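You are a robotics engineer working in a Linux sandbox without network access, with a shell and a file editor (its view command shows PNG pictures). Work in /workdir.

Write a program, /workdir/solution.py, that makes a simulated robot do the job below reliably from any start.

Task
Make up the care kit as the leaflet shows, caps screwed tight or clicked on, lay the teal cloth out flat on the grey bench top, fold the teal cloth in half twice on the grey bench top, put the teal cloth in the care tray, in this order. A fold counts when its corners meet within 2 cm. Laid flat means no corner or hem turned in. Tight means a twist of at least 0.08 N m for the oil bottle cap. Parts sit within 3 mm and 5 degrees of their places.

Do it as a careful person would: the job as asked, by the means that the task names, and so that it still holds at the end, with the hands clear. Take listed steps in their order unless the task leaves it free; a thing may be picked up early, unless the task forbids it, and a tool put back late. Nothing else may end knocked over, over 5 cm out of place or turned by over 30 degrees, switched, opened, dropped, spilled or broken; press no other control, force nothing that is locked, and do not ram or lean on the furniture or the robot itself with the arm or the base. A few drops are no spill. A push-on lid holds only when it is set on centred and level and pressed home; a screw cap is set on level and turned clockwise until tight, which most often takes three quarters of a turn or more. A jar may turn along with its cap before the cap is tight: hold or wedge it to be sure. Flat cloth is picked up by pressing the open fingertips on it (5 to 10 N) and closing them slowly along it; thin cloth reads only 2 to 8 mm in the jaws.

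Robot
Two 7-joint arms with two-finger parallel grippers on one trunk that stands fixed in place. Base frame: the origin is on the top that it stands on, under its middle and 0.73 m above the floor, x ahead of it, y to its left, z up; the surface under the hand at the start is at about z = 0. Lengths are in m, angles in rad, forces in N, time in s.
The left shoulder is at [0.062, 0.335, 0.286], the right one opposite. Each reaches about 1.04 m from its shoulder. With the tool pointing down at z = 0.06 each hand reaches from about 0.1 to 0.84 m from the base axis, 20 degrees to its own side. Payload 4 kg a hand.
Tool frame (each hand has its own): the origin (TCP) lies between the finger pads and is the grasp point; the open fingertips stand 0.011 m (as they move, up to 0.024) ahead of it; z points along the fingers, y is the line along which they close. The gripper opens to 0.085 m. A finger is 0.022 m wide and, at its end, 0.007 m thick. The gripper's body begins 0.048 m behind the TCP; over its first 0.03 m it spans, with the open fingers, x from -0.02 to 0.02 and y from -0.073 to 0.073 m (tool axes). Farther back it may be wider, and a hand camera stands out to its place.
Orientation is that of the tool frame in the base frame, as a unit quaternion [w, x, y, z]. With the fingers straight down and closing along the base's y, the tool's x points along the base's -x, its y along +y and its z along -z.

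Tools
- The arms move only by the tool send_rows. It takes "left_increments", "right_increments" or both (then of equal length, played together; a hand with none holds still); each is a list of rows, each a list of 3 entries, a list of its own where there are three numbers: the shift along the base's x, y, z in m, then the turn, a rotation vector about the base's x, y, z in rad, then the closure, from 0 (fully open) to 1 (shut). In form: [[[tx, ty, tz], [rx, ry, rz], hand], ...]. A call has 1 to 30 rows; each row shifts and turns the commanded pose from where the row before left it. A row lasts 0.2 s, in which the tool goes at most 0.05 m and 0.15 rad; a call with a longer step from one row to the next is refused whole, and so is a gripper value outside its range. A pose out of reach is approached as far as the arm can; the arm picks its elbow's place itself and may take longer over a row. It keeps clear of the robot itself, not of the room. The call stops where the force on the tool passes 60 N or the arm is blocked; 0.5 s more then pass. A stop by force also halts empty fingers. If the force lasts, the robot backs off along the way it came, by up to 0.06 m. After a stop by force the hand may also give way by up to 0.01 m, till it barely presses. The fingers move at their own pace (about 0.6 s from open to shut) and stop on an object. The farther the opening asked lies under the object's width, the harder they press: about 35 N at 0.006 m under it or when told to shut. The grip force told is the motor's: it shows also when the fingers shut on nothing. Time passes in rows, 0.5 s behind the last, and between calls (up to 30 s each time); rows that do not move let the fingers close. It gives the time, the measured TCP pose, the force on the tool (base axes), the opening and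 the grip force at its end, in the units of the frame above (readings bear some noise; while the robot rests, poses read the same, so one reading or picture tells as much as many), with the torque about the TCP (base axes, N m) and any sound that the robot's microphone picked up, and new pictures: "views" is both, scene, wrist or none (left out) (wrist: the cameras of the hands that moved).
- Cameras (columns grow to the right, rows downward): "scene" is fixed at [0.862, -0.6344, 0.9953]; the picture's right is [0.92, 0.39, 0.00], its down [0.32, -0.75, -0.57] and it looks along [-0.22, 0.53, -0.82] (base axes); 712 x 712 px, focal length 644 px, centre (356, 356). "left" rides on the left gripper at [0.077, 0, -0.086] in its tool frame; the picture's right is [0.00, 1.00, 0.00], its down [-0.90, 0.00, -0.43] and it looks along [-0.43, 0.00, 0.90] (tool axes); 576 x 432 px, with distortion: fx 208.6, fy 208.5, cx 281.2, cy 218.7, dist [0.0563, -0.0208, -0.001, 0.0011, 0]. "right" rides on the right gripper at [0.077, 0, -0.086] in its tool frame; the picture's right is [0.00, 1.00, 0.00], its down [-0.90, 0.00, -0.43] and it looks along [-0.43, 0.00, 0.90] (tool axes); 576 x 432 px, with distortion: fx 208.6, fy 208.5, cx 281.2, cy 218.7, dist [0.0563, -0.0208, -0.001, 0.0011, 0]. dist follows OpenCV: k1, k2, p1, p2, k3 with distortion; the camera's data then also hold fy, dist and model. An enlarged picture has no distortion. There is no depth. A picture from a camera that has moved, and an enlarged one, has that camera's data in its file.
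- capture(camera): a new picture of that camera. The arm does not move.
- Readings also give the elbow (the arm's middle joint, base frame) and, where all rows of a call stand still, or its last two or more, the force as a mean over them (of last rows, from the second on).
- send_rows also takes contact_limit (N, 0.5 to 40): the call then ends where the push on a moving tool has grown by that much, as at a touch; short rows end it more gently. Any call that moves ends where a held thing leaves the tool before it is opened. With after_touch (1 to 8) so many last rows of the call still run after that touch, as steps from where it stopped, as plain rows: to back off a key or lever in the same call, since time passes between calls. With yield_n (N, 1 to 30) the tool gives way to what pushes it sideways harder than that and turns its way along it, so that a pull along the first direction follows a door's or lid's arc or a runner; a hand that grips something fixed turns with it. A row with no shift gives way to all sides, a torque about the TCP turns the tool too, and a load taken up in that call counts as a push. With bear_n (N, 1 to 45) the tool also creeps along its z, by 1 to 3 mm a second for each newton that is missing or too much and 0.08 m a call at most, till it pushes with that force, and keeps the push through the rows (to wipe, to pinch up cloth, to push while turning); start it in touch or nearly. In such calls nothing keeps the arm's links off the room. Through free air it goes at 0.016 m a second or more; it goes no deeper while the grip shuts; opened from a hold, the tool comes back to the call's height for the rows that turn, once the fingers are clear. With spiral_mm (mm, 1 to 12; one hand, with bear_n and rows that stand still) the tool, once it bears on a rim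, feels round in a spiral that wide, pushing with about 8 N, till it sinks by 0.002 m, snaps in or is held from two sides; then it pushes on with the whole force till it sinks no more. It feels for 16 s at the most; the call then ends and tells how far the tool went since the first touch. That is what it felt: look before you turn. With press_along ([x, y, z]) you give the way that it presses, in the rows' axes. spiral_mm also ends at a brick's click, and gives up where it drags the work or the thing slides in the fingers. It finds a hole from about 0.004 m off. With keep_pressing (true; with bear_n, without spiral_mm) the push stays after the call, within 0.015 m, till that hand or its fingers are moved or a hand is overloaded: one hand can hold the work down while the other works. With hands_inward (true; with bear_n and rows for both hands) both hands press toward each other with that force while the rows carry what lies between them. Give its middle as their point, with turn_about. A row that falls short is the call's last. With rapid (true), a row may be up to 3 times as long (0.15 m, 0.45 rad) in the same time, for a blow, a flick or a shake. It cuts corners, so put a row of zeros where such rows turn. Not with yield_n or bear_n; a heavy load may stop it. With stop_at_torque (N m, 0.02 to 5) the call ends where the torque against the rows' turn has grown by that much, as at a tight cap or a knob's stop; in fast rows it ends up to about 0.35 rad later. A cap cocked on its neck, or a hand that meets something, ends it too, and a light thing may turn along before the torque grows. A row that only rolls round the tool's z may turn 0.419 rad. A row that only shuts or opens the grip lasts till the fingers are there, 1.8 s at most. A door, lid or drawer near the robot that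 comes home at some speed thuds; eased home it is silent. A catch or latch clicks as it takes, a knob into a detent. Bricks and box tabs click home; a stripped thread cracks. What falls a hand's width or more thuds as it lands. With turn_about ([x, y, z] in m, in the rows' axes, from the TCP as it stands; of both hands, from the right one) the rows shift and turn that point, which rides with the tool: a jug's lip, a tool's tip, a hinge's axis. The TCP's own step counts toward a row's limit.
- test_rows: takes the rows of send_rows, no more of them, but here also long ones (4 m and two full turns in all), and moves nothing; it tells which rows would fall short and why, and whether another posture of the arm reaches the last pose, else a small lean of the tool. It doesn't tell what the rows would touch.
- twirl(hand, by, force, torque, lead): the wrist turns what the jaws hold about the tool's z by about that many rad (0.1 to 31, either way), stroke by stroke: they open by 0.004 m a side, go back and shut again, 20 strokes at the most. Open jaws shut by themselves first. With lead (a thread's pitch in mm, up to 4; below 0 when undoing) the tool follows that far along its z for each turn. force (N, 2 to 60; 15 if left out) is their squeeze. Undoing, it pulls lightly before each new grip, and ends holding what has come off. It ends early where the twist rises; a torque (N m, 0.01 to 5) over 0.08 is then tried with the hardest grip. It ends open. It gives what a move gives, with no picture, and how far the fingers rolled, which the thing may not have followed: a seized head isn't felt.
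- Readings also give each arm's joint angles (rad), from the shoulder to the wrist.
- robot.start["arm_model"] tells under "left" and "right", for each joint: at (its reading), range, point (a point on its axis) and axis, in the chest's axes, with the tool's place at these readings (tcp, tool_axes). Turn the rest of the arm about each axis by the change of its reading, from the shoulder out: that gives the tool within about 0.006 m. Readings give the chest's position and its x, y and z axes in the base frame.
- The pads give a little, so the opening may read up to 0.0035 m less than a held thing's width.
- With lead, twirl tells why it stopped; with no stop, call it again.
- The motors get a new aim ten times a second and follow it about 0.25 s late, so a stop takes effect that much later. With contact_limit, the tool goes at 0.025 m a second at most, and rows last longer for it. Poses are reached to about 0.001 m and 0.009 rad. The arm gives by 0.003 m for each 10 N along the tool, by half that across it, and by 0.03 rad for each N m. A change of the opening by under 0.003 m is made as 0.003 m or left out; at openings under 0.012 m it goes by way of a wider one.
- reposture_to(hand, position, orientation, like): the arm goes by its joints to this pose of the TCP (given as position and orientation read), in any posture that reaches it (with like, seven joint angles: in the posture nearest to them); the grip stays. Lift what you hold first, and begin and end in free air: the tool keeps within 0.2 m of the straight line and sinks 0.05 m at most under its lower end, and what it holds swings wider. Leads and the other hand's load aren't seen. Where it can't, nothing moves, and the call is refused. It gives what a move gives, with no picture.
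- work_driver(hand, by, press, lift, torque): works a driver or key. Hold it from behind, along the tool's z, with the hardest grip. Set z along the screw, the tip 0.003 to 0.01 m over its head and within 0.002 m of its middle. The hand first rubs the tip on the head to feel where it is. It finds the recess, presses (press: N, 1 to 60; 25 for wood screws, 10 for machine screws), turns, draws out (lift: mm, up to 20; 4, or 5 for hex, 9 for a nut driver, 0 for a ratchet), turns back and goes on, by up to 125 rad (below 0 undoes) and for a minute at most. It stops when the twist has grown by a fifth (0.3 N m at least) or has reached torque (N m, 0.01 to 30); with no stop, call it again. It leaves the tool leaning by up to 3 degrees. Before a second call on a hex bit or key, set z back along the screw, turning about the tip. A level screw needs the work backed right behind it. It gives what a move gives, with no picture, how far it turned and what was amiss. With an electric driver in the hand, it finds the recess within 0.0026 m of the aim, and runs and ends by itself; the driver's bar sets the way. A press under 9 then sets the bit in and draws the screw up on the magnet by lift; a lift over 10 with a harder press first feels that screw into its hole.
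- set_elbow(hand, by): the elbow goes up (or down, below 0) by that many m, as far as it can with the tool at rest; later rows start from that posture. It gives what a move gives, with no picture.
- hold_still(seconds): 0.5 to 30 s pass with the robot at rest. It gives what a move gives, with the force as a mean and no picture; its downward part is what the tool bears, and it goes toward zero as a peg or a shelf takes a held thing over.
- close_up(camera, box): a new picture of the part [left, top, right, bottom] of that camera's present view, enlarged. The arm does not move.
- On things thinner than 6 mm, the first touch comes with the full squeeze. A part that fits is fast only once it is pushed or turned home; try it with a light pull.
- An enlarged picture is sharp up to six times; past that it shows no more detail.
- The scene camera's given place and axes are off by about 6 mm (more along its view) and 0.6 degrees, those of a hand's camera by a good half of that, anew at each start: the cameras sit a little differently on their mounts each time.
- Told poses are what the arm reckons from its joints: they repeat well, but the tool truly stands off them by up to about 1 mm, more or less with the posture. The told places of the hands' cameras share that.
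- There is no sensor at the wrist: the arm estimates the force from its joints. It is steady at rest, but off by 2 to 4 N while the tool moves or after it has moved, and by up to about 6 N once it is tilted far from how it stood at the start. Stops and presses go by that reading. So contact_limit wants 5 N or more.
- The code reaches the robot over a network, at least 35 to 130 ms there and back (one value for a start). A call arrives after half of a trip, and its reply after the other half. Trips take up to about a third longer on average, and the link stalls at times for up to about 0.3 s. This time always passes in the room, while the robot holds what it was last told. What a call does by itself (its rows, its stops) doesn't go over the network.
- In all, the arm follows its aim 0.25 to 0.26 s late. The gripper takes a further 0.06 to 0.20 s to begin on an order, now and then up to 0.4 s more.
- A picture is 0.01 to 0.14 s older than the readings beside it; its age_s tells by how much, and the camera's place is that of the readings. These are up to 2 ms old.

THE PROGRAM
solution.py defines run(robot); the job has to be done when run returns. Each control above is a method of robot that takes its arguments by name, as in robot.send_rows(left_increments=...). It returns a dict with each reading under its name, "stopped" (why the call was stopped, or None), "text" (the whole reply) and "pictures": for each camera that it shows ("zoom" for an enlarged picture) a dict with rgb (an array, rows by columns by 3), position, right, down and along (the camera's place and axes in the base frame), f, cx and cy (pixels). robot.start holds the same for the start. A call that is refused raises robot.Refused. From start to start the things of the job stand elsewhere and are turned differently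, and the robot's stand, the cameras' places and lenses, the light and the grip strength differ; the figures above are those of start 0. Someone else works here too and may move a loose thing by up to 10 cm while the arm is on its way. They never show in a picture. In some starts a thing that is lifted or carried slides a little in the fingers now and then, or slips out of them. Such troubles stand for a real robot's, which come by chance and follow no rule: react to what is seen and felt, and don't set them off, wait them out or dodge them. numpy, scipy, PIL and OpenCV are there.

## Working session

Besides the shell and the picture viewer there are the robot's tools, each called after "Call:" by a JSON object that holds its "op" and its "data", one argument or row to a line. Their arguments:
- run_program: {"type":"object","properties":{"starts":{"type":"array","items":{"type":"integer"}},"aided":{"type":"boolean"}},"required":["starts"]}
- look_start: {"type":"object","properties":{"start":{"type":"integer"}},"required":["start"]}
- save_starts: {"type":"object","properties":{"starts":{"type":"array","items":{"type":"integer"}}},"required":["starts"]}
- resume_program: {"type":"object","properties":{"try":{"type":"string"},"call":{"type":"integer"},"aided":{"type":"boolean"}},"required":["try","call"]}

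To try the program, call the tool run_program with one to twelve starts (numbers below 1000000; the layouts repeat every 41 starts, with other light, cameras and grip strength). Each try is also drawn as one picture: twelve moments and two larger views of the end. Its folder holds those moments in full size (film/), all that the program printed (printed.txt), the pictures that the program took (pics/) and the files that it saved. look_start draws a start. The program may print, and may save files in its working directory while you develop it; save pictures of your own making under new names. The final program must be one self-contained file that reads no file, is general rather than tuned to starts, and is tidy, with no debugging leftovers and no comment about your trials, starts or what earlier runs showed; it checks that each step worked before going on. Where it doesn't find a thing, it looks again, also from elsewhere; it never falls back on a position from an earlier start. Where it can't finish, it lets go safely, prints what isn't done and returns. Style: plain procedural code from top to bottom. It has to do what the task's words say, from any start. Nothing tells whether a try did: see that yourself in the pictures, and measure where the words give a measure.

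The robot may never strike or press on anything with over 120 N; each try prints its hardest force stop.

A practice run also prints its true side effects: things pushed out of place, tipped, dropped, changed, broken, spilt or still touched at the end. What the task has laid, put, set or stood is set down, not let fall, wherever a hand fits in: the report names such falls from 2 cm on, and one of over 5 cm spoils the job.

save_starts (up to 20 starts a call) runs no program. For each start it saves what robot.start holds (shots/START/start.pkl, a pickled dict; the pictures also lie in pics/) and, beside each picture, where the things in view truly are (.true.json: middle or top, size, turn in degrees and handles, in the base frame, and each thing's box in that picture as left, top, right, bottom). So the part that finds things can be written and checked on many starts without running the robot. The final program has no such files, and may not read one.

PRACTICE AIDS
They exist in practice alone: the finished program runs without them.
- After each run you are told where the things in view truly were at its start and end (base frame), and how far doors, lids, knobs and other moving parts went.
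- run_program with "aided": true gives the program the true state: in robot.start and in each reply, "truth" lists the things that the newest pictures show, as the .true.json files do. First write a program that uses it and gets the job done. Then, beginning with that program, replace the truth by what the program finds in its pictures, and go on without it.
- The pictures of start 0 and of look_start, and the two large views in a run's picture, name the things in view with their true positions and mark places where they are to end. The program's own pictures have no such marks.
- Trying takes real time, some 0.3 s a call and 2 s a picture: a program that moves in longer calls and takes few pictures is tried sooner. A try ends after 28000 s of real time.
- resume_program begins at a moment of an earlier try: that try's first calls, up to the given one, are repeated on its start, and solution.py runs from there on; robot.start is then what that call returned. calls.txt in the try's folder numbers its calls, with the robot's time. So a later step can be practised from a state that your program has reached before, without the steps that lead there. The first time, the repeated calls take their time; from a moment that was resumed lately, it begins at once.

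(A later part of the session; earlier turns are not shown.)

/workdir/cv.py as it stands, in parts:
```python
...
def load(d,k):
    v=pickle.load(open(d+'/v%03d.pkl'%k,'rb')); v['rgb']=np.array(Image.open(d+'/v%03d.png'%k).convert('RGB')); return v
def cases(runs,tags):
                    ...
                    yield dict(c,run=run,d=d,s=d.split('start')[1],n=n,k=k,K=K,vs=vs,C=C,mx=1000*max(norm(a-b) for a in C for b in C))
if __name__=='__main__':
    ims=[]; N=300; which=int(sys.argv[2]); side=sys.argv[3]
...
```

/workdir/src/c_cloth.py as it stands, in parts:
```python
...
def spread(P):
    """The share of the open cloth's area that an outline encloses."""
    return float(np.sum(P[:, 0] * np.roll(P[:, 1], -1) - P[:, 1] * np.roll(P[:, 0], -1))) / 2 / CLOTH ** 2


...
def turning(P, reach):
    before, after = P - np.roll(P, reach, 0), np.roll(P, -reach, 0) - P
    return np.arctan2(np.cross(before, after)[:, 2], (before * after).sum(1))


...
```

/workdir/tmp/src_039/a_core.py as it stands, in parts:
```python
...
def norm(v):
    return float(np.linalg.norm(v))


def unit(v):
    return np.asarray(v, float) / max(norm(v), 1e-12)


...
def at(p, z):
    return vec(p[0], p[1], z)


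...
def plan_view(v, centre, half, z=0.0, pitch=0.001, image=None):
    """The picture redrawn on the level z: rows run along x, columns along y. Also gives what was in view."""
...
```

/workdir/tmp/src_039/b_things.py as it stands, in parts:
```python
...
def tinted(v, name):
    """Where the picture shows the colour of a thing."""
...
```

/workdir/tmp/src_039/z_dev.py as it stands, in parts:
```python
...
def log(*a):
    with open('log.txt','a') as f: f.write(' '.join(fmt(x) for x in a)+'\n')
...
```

```bash
cd /workdir && cat clear.py; python3 cv.py fold1 1 - 039
```

```text
exec(open('/workdir/solution.py').read())
for h,y,rolls in (('left',0.04,0),('right',-0.21,np.pi),('right',-0.065,np.pi),('right',-0.065,0)):
  for slant in ((0.62,0.7,0.76) if h=='left' else (0.8,)):
    for x in ((0.0155,) if h=='left' else (0.0175,)):
      for z in (0.003,-0.02,-0.028,-0.034):
        p,R,g=from_the_side(h,vec(EDGE+x,y,z),slant,rolls+ROLL,SCOOP_GAP)
        H=hand_points(g); pts=p+H@R.T
        fine=np.vstack([np.linspace(pts[i],pts[i+12],8) for i in range(48)]+[pts[60:]])
        d=off_box(fine,0*EZ,np.eye(3),(0,-1,-1),(0.735,1,0))
        w=p-0.31*R[:,2]
        print(h,slant,x,z,'clear %.1f'%(1000*d.min()),'at',np.round(fine[d.argmin()],3),'z axis',np.round(R[:,2],2),'x axis',np.round(R[:,0],2),'wrist',np.round(w,3),'span %.3f'%arm_span(h,p,R))
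```

View /workdir/tmp/m.png

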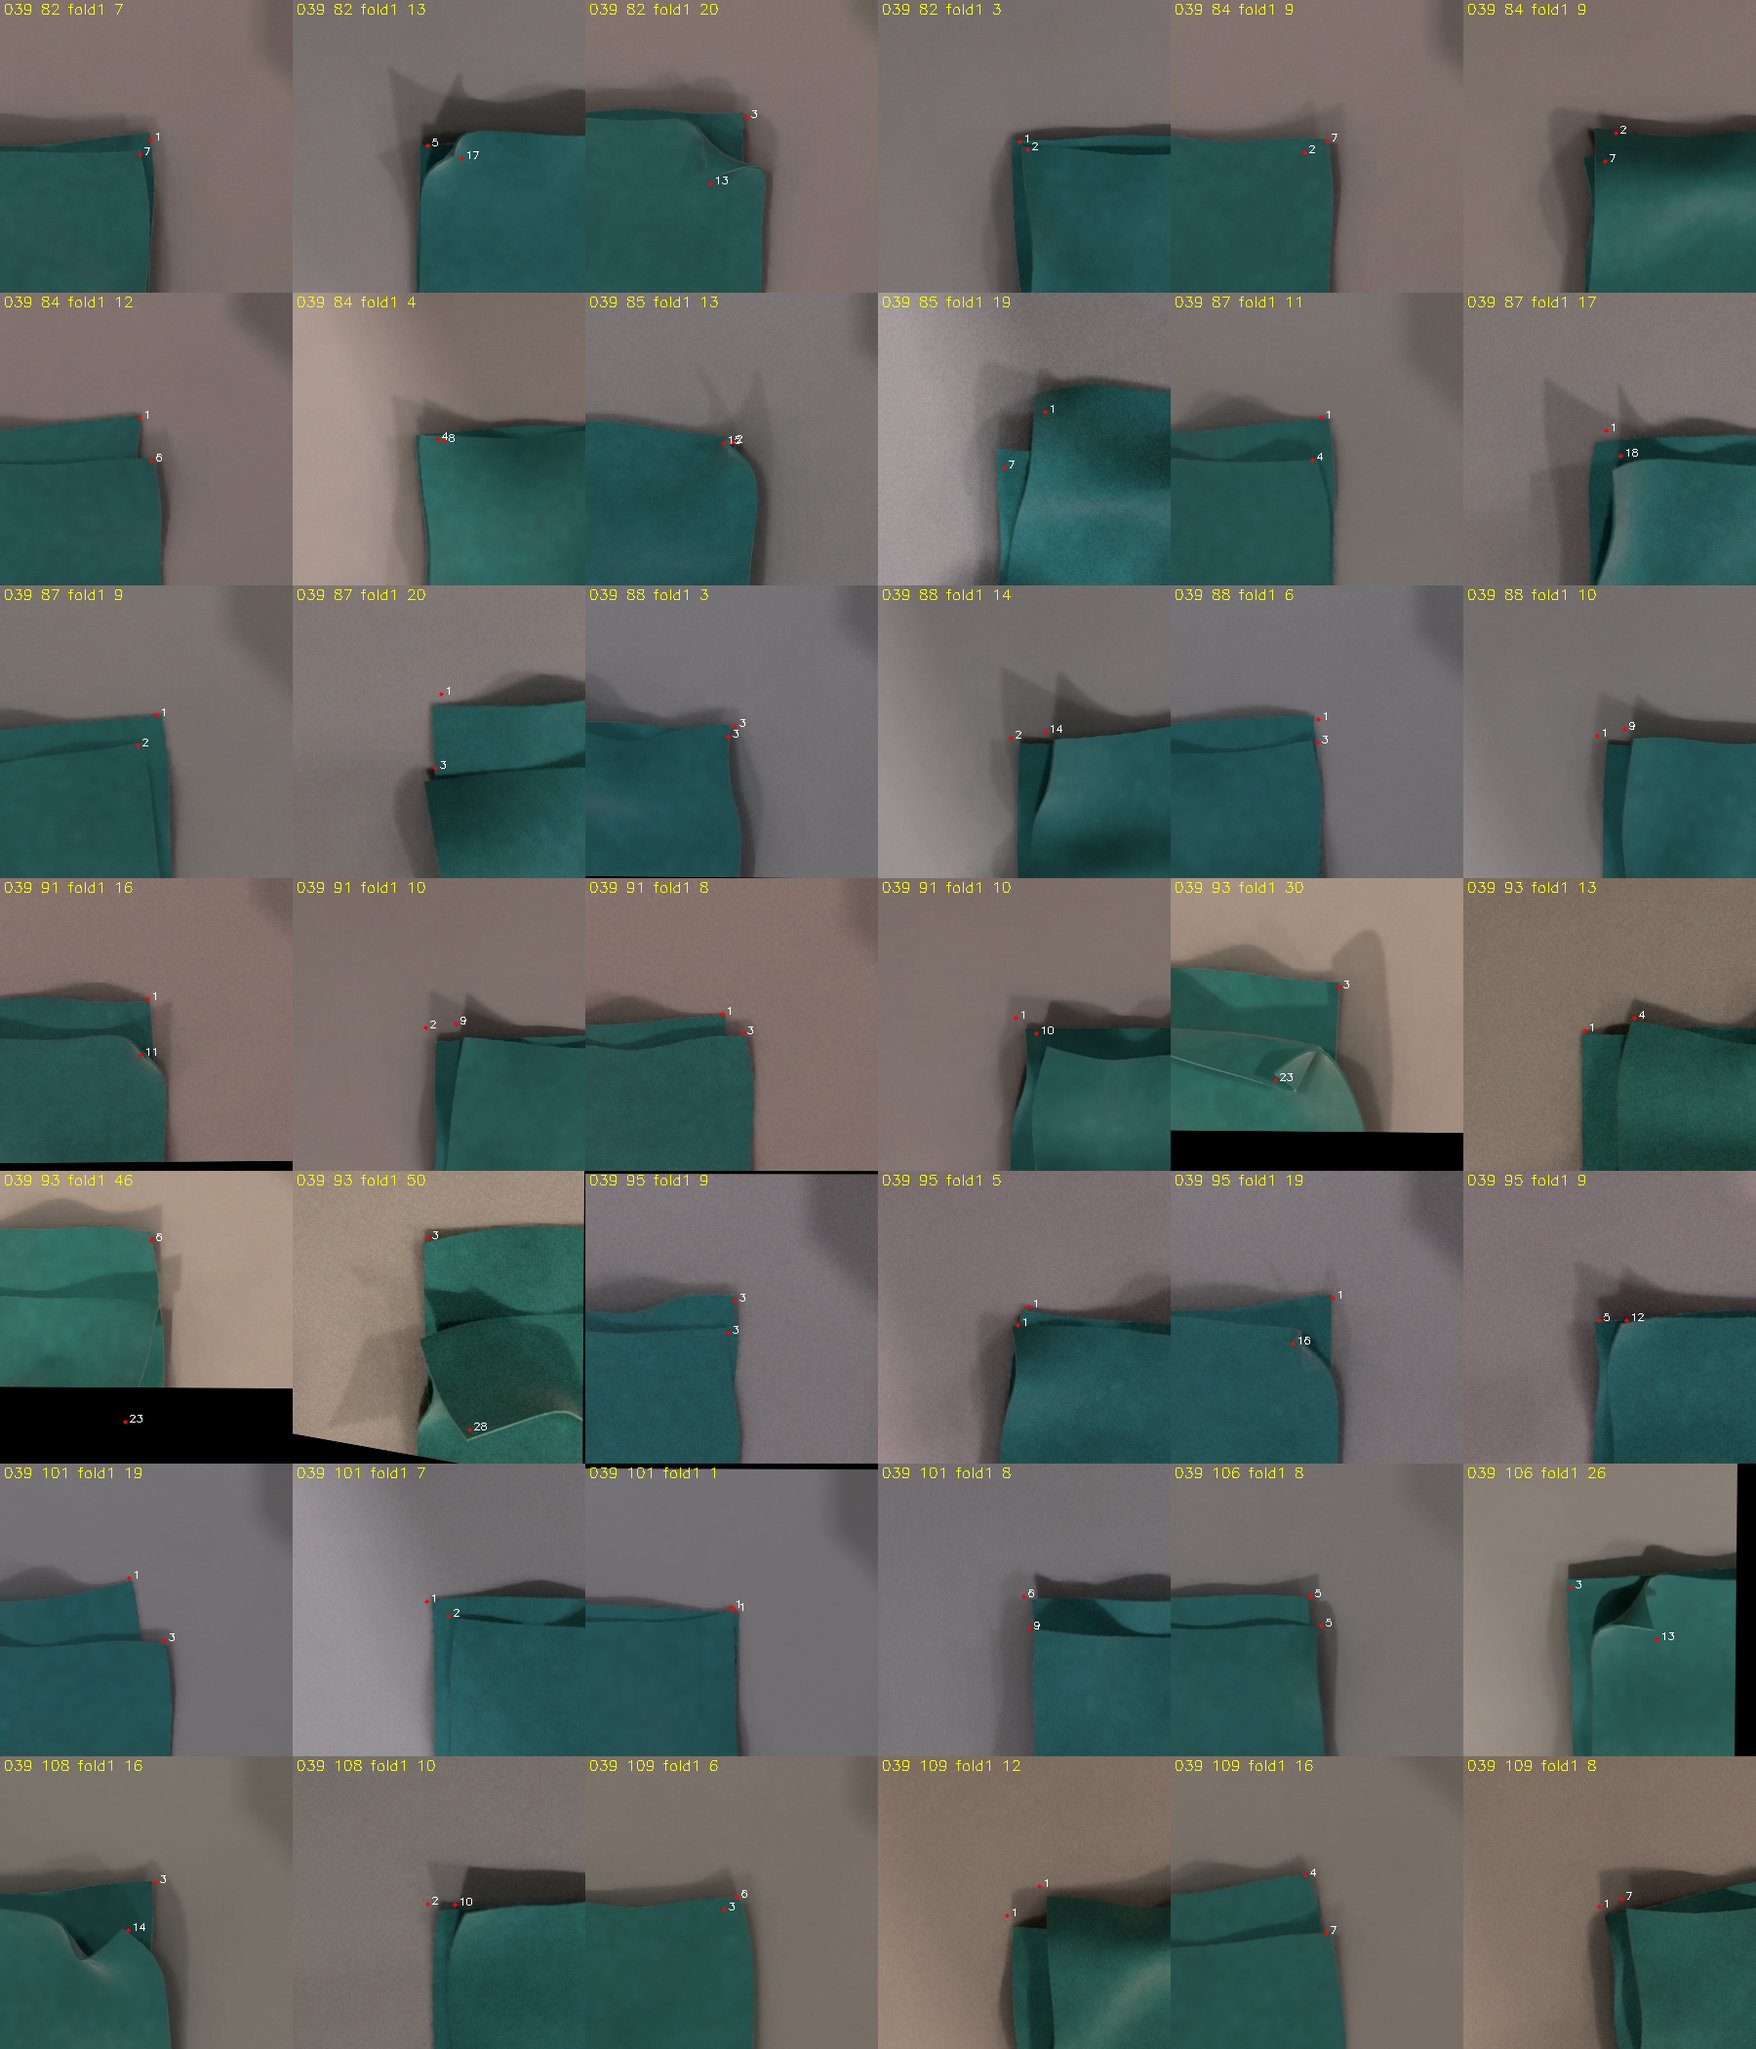

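```bash
cd /workdir && python3 cv.py fold2,end 1 - 039
```

```text
(no output)
```

View /workdir/tmp/m.png

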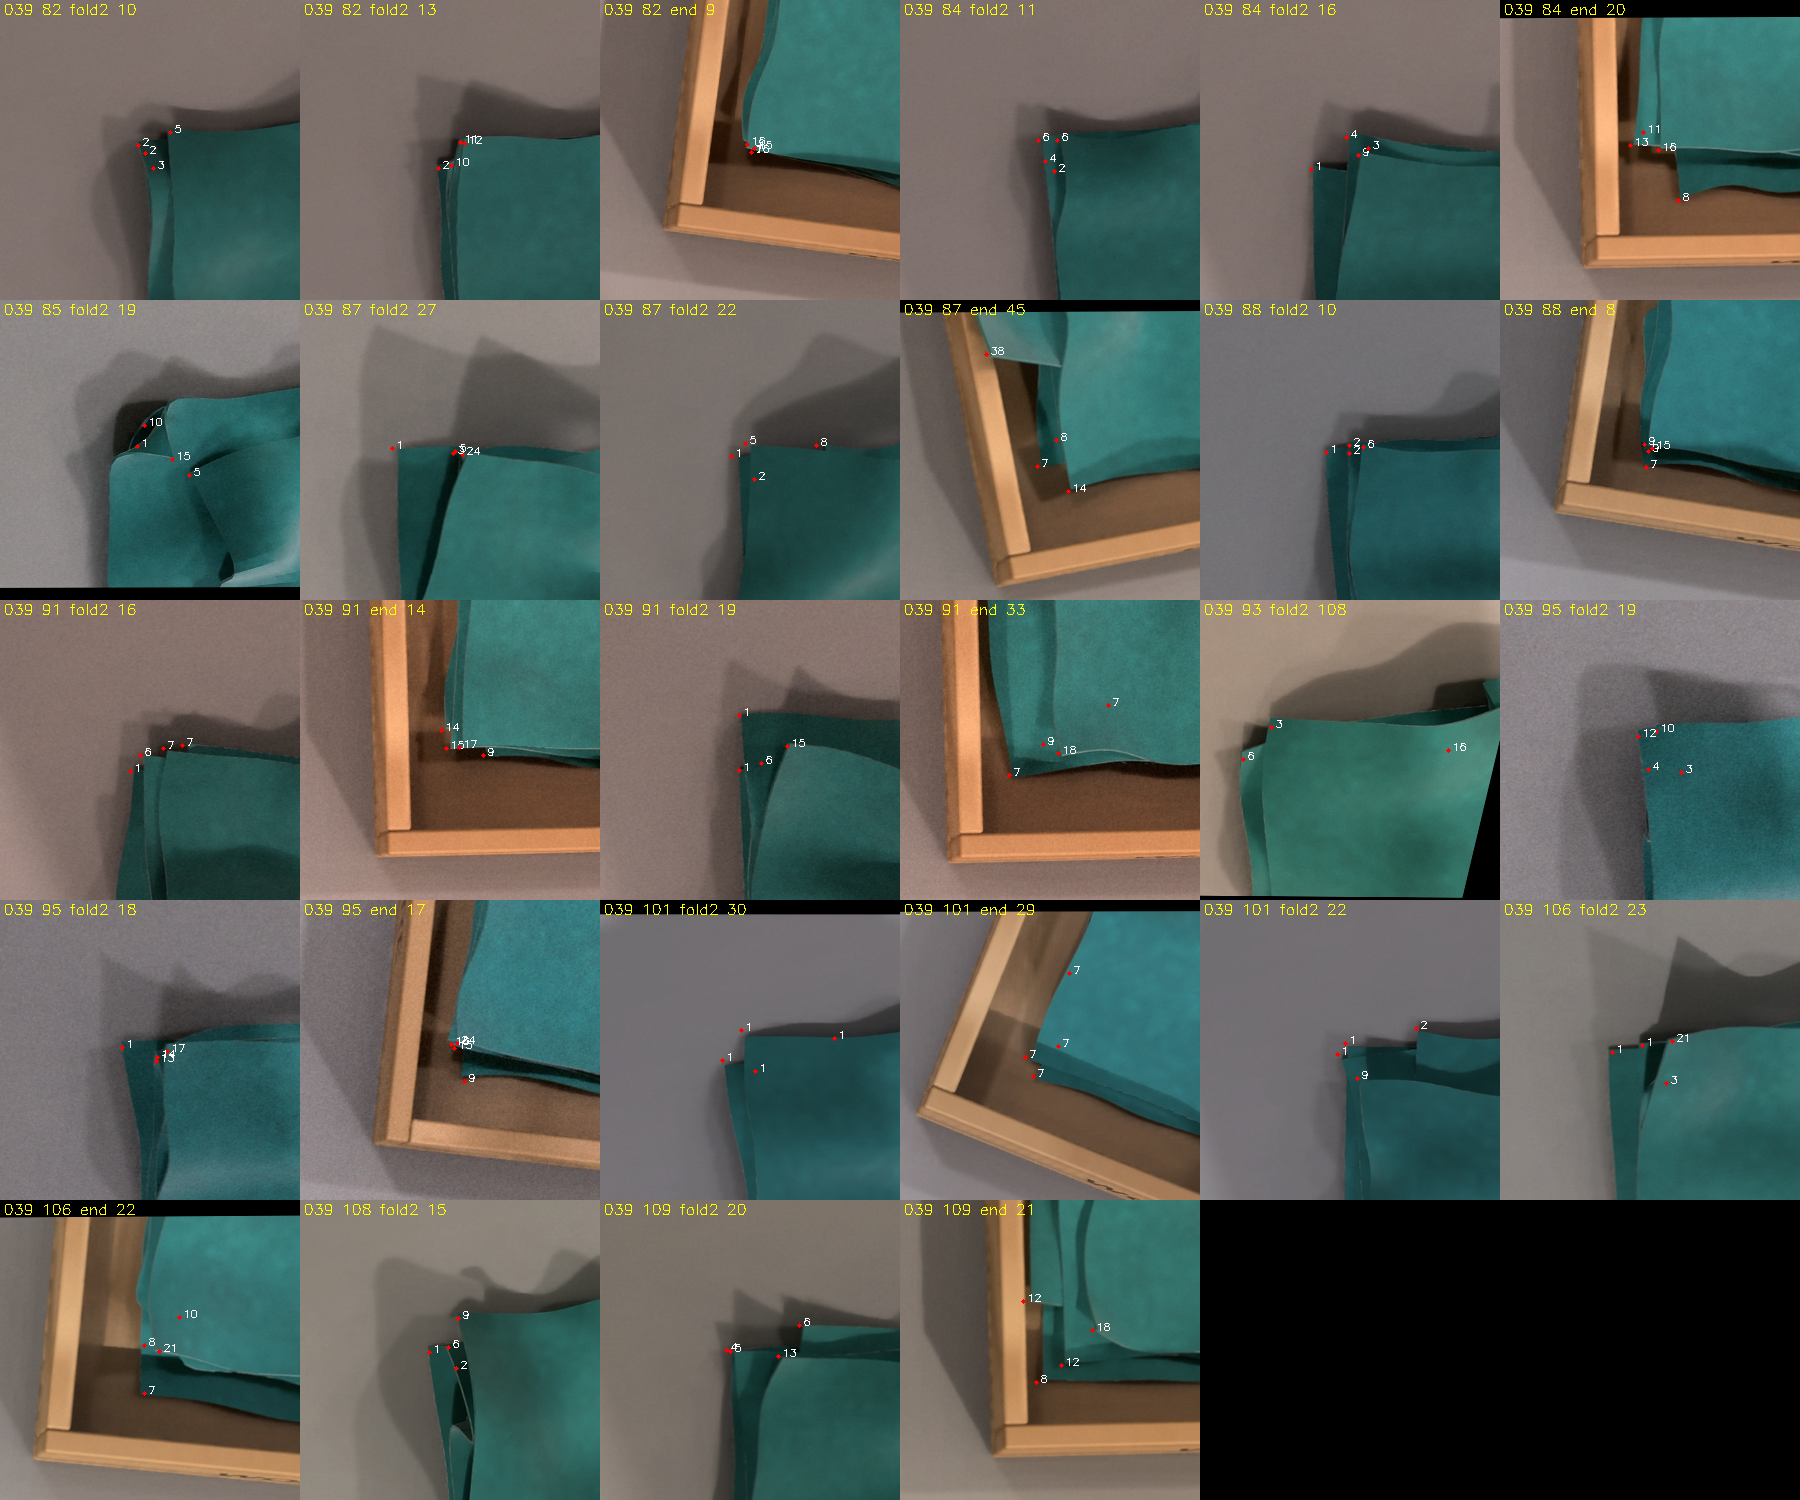

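```bash
cd /workdir && grep -n "def tinted" -A16 src/b_things.py && cat > det.py <<'EOF'
import sys
src=open('/workdir/cv.py').read().split("if __name__")[0]; exec(src)
import os
if os.path.exists('/workdir/tmp/cases.pkl') and len(sys.argv)<3: CS=pickle.load(open('/workdir/tmp/cases.pkl','rb'))
else:
    CS=list(cases(sys.argv[2:] or ['039'],['fold1','fold2','end'])); pickle.dump(CS,open('/workdir/tmp/cases.pkl','wb'))
PITCH=0.00025; HALF=0.05
def corner_spread(v, corner, out, z, SIG=2.0, KN=4.0, MINT=0.008, RB=0.003, dbg=None):
    centre=at(corner,z)-0.015*out
    green,seen=plan_view(v,centre,HALF,z,PITCH,v['rgb'][...,1].astype(np.float32))
    cloth=ndimage.gaussian_filter(plan_view(v,centre,HALF,z,PITCH,tinted(v,'cloth'))[0].astype(np.float32),1.5)>0.5
    L=np.log(green+4)
    n=len(L); steps=(np.arange(n)+0.5)*PITCH-HALF
    X=np.stack(np.meshgrid(steps+centre[0],steps+centre[1],indexing='ij'),-1)
    fine=np.hypot(*[ndimage.gaussian_filter(L,SIG,order=o)-ndimage.gaussian_filter(L,3*SIG,order=o) for o in ((1,0),(0,1))])
    inner=ndimage.binary_erosion(cloth,iterations=20)
    noise=np.median(fine[inner])
    t=max(MINT*0.5,KN*noise)
    weak=fine>0.6*t
    lab,k=ndimage.label(weak&seen)
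    keep=(ndimage.maximum(fine,lab,np.arange(k+1))>t)&(np.bincount(lab.ravel())>60); keep[0]=False
    edge=keep[lab]
    free=ndimage.distance_transform_edt(cloth&~edge&seen)*PITCH>RB
    lab,k=ndimage.label(free)
    depth=(X-corner[:2])@out[:2]
    deep=np.linalg.norm(X-(corner-0.05*out)[:2],axis=2)<0.02
    cnt=np.bincount(lab[deep],minlength=k+1); cnt[0]=0
    top=lab==cnt.argmax()
    i=np.unravel_index(np.argmax(np.where(top,depth,-1)),top.shape)
    T=X[i]+out[:2]*(RB+0.001)*1.41
    cs,_=cv2.findContours(cloth.astype(np.uint8),cv2.RETR_EXTERNAL,cv2.CHAIN_APPROX_NONE)
    c=max(cs,key=cv2.contourArea)[:,0,::-1]
    P=np.c_[X[c[:,0],c[:,1]],np.zeros(len(c))]
    if spread(P)<0: P=P[::-1]; c=c[::-1]
    turn=turning(P,12)
    ok=ndimage.binary_erosion(seen,iterations=14)[c[:,0],c[:,1]]
    V=P[(turn==ndimage.maximum_filter1d(turn,25,mode='wrap'))&(turn>0.9)&ok&(np.linalg.norm(P-at(corner,0),axis=1)<0.04)][:,:2]
    V=np.vstack([V,P[np.argmax(P@out),:2],T])
    if dbg is not None:
        im=plan_view(v,centre,HALF,z,PITCH)[0]; im=np.clip(im*(110/np.median(im[...,1][cloth])),0,255).astype(np.uint8)
        im[edge&cloth]=(im[edge&cloth]*0.6+(100,100,0)).astype(np.uint8); im[top]=(im[top]*0.8+(0,0,50)).astype(np.uint8)
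        px=lambda p:tuple(int(a) for a in ((p[:2]-centre[:2]+HALF)/PITCH)[::-1])
        for p in V[:-1]: cv2.circle(im,px(p),6,(255,255,255),2)
        cv2.circle(im,px(T),6,(255,0,255),2); dbg.append((im,px))
    return np.linalg.norm(V[:,None]-V,axis=2).max()
def args(c,w=1):
    K,k=c['K'],c['k']; return c['vs'][w],at(K[k],0),unit(unit(K[k]-K[k-1])+unit(K[k]-K[k-3])),c['z']
def apparent(c,w=1):
    v=c['vs'][w]; Q=[]
    for p in c['C']:
        r=unit(p-v['p']); Q.append(v['p']+r*(c['z']-v['p'][2])/r[2])
    return np.array(Q)
if __name__=='__main__':
    ims=[]; rows=[]
    for c in CS:
        if c['tag'] not in sys.argv[1].split(','): continue
        dbg=[]; s=1000*corner_spread(*args(c),dbg=dbg); im,px=dbg[0]; Q=apparent(c)
        for q in Q: cv2.circle(im,px(q),3,(255,0,0),-1)
        ap=1000*np.linalg.norm(Q[:,None]-Q,axis=2).max()
        cv2.putText(im,'%s %s T%d a%d e%d'%(c['s'],c['tag'],c['mx'],ap,s),(3,22),0,0.8,(255,255,0),2); ims.append(cv2.resize(im,(280,280),interpolation=cv2.INTER_AREA)); rows.append((round(s),round(ap),round(c['mx'])))
    print(sorted(rows))
    while len(ims)%7: ims.append(0*ims[0])
    Image.fromarray(np.vstack([np.hstack(ims[i:i+7]) for i in range(0,len(ims),7)])).save('/workdir/tmp/m.png')
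EOF
python3 det.py fold2,end 039
```

```text
101:def tinted(v, name):
102-    """Where the picture shows the colour of a thing."""
103-    if "tints" not in v:
104-        r, light, b = np.moveaxis(np.log((smooth(v) + 2) / S[v["camera"]]["white"]), -1, 0)
105-        red, blue = r - light, b - light
106-        around = cv2.medianBlur(np.ascontiguousarray(v["rgb"][..., 1]), int(0.1 * min(v["f"], 1200)) * 2 + 1)
107-        amber = red > np.minimum(0.11 - 0.55 * np.minimum(blue, 0), 0.44)
108-        yellow = (blue < -0.1 - 1.7 * red) & (blue < -0.35) & (red > 0.03) & (red < 0.32)
109-        gold = yellow & (blue < -0.9 + 0.5 * np.maximum(light - 0.4, 0))
110-        v["tints"] = {
111-            OIL: amber, TIN: yellow & ~gold & (light > 0), LID: yellow,
112-            SOAP: (abs(red) < 0.06) & (abs(blue + 0.02) < 0.07) & (smooth(v)[..., 1] > 1.17 * around) & (light > 0.12),
113-            OIL_CAP: (red < -0.17) & (blue < -0.13) & (blue < 0.35 * red), SOAP_CAP: (blue > 0.3) & (red < -0.15),
114-            "tray": (red > 0.1) & (blue < -0.15) & ~amber & ~yellow,
115-            "board": (red < -0.09) & (red > -0.27) & (blue > 0.08) & (blue < 0.26),
116-            "cloth": (red < -0.24) & (abs(blue) < 0.26) & (blue > 0.35 * red) & (blue < -0.4 * red) & (light > -2.3)}
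117-    return v["tints"][name].astype(np.float32)Traceback (most recent call last):
  File "/workdir/det.py", line 57, in <module>
    dbg=[]; s=1000*corner_spread(*args(c),dbg=dbg); im,px=dbg[0]; Q=apparent(c)
                   ~~~~~~~~~~~~~^^^^^^^^^^^^^^^^^^
  File "/workdir/det.py", line 11, in corner_spread
    cloth=ndimage.gaussian_filter(plan_view(v,centre,HALF,z,PITCH,tinted(v,'cloth'))[0].astype(np.float32),1.5)>0.5
                                                                  ~~~~~~^^^^^^^^^^^
  File "<string>", line 529, in tinted
KeyError: 'left'
```

View /workdir/tmp/m.png

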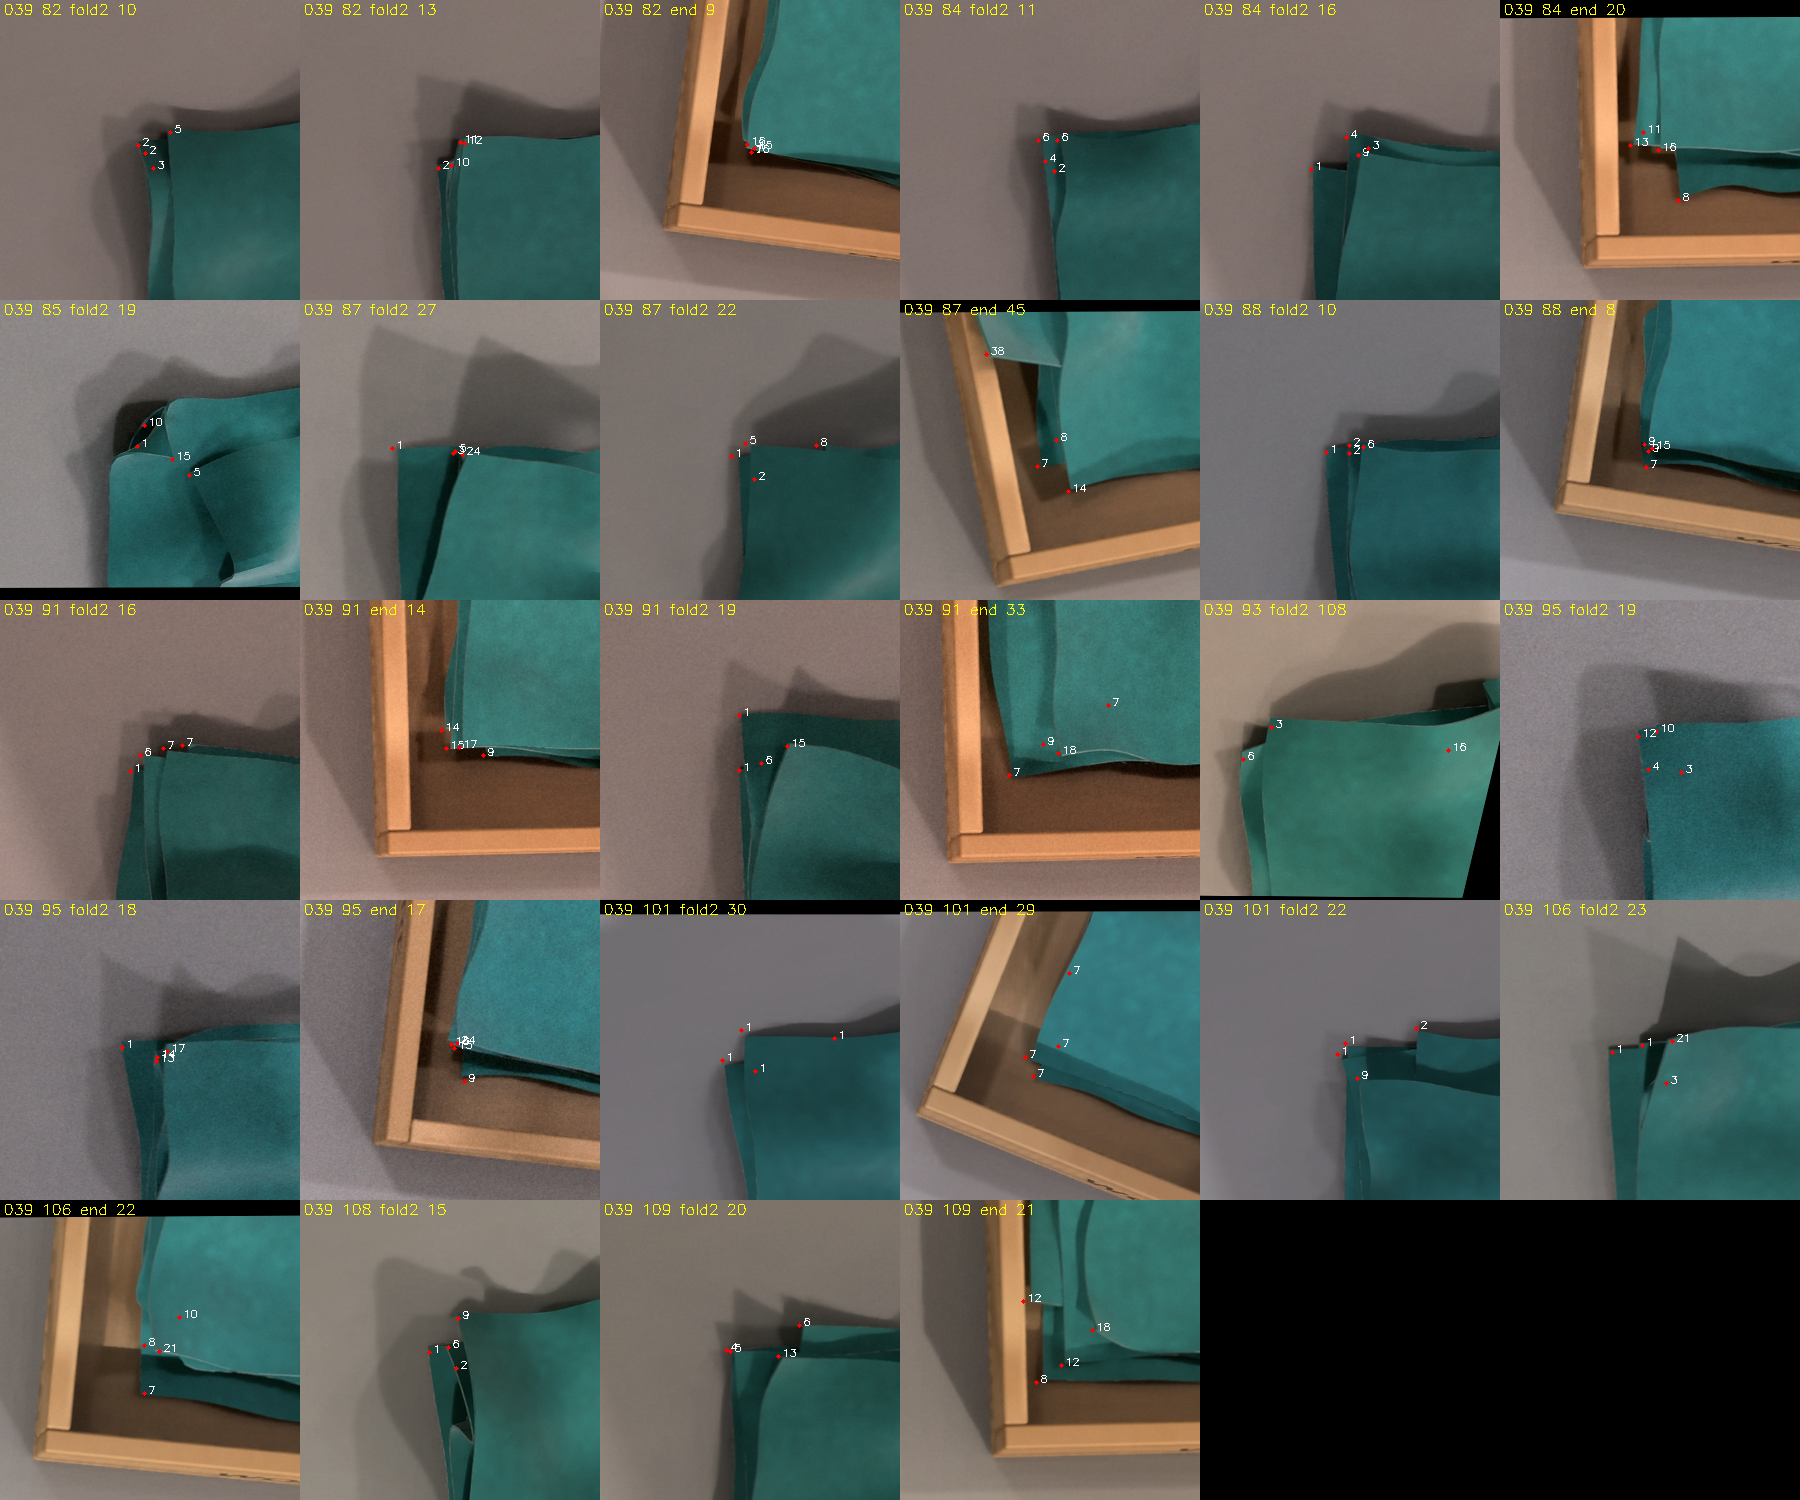

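```bash
cd /workdir && python3 - <<'EOF'
s=open('det.py').read()
s=s.replace("""    green,seen=plan_view(v,centre,HALF,z,PITCH,v['rgb'][...,1].astype(np.float32))
    cloth=ndimage.gaussian_filter(plan_view(v,centre,HALF,z,PITCH,tinted(v,'cloth'))[0].astype(np.float32),1.5)>0.5
    L=np.log(green+4)
""","""    rgb,seen=plan_view(v,centre,HALF,z,PITCH,v['rgb'].astype(np.float32))
    L=np.log(rgb[...,1]+4)
    soft=cv2.GaussianBlur(rgb,(0,0),2); red=np.log((soft[...,0]+1)/(soft[...,1]+1))
    cloth=(red<np.percentile(red[seen],15)+0.3)&seen
    cloth=ndimage.binary_fill_holes(cloth)
""")
open('det.py','w').write(s)
EOF
python3 det.py fold2,end
```

```text
[(1, 15, 19), (2, 23, 22), (3, 2, 10), (4, 16, 16), (6, 9, 11), (8, 6, 9), (9, 30, 31), (10, 10, 10), (10, 10, 14), (10, 13, 14), (10, 29, 30), (11, 11, 11), (12, 11, 18), (12, 12, 18), (12, 32, 33), (12, 108, 109), (13, 13, 16), (13, 16, 16), (13, 22, 22), (15, 15, 19), (16, 17, 24), (18, 19, 27), (19, 21, 21), (20, 21, 20), (22, 22, 22), (22, 22, 22), (23, 18, 20), (34, 43, 45)]
```

View /workdir/tmp/m.png

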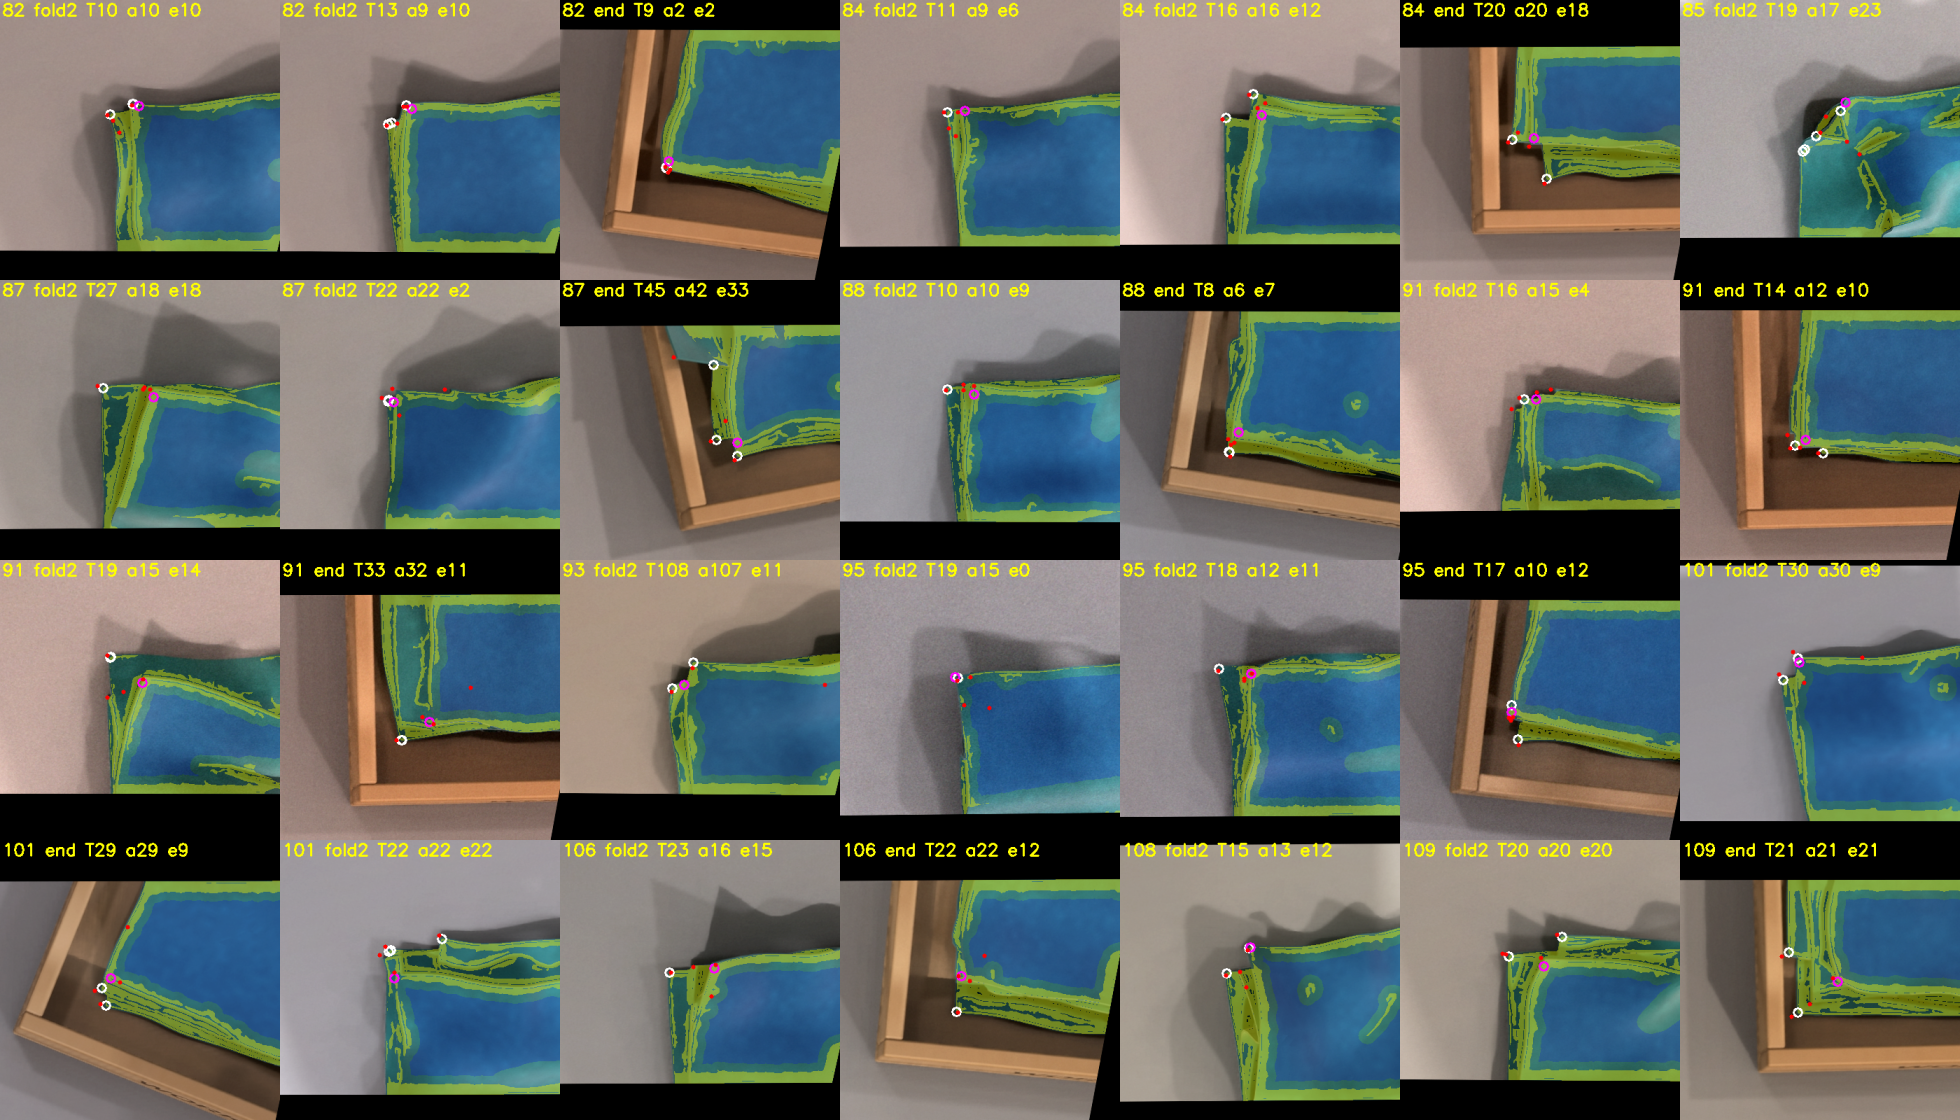

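```bash
cd /workdir && python3 det.py fold1
```

```text
[(0, 4, 4), (1, 1, 1), (1, 7, 9), (2, 2, 4), (2, 3, 3), (2, 5, 6), (5, 6, 6), (6, 5, 7), (7, 7, 8), (7, 7, 9), (7, 7, 10), (8, 6, 6), (8, 7, 7), (8, 8, 10), (9, 7, 10), (9, 8, 8), (9, 8, 10), (9, 8, 17), (9, 9, 9), (9, 9, 9), (9, 10, 9), (10, 3, 13), (10, 9, 9), (10, 9, 14), (10, 50, 46), (11, 9, 9), (13, 12, 12), (13, 12, 13), (13, 17, 20), (14, 12, 12), (15, 10, 14), (15, 14, 14), (17, 21, 20), (17, 27, 26), (18, 17, 16), (18, 19, 19), (19, 15, 16), (19, 20, 20), (21, 15, 16), (21, 20, 20), (25, 53, 50), (30, 31, 31)]
```

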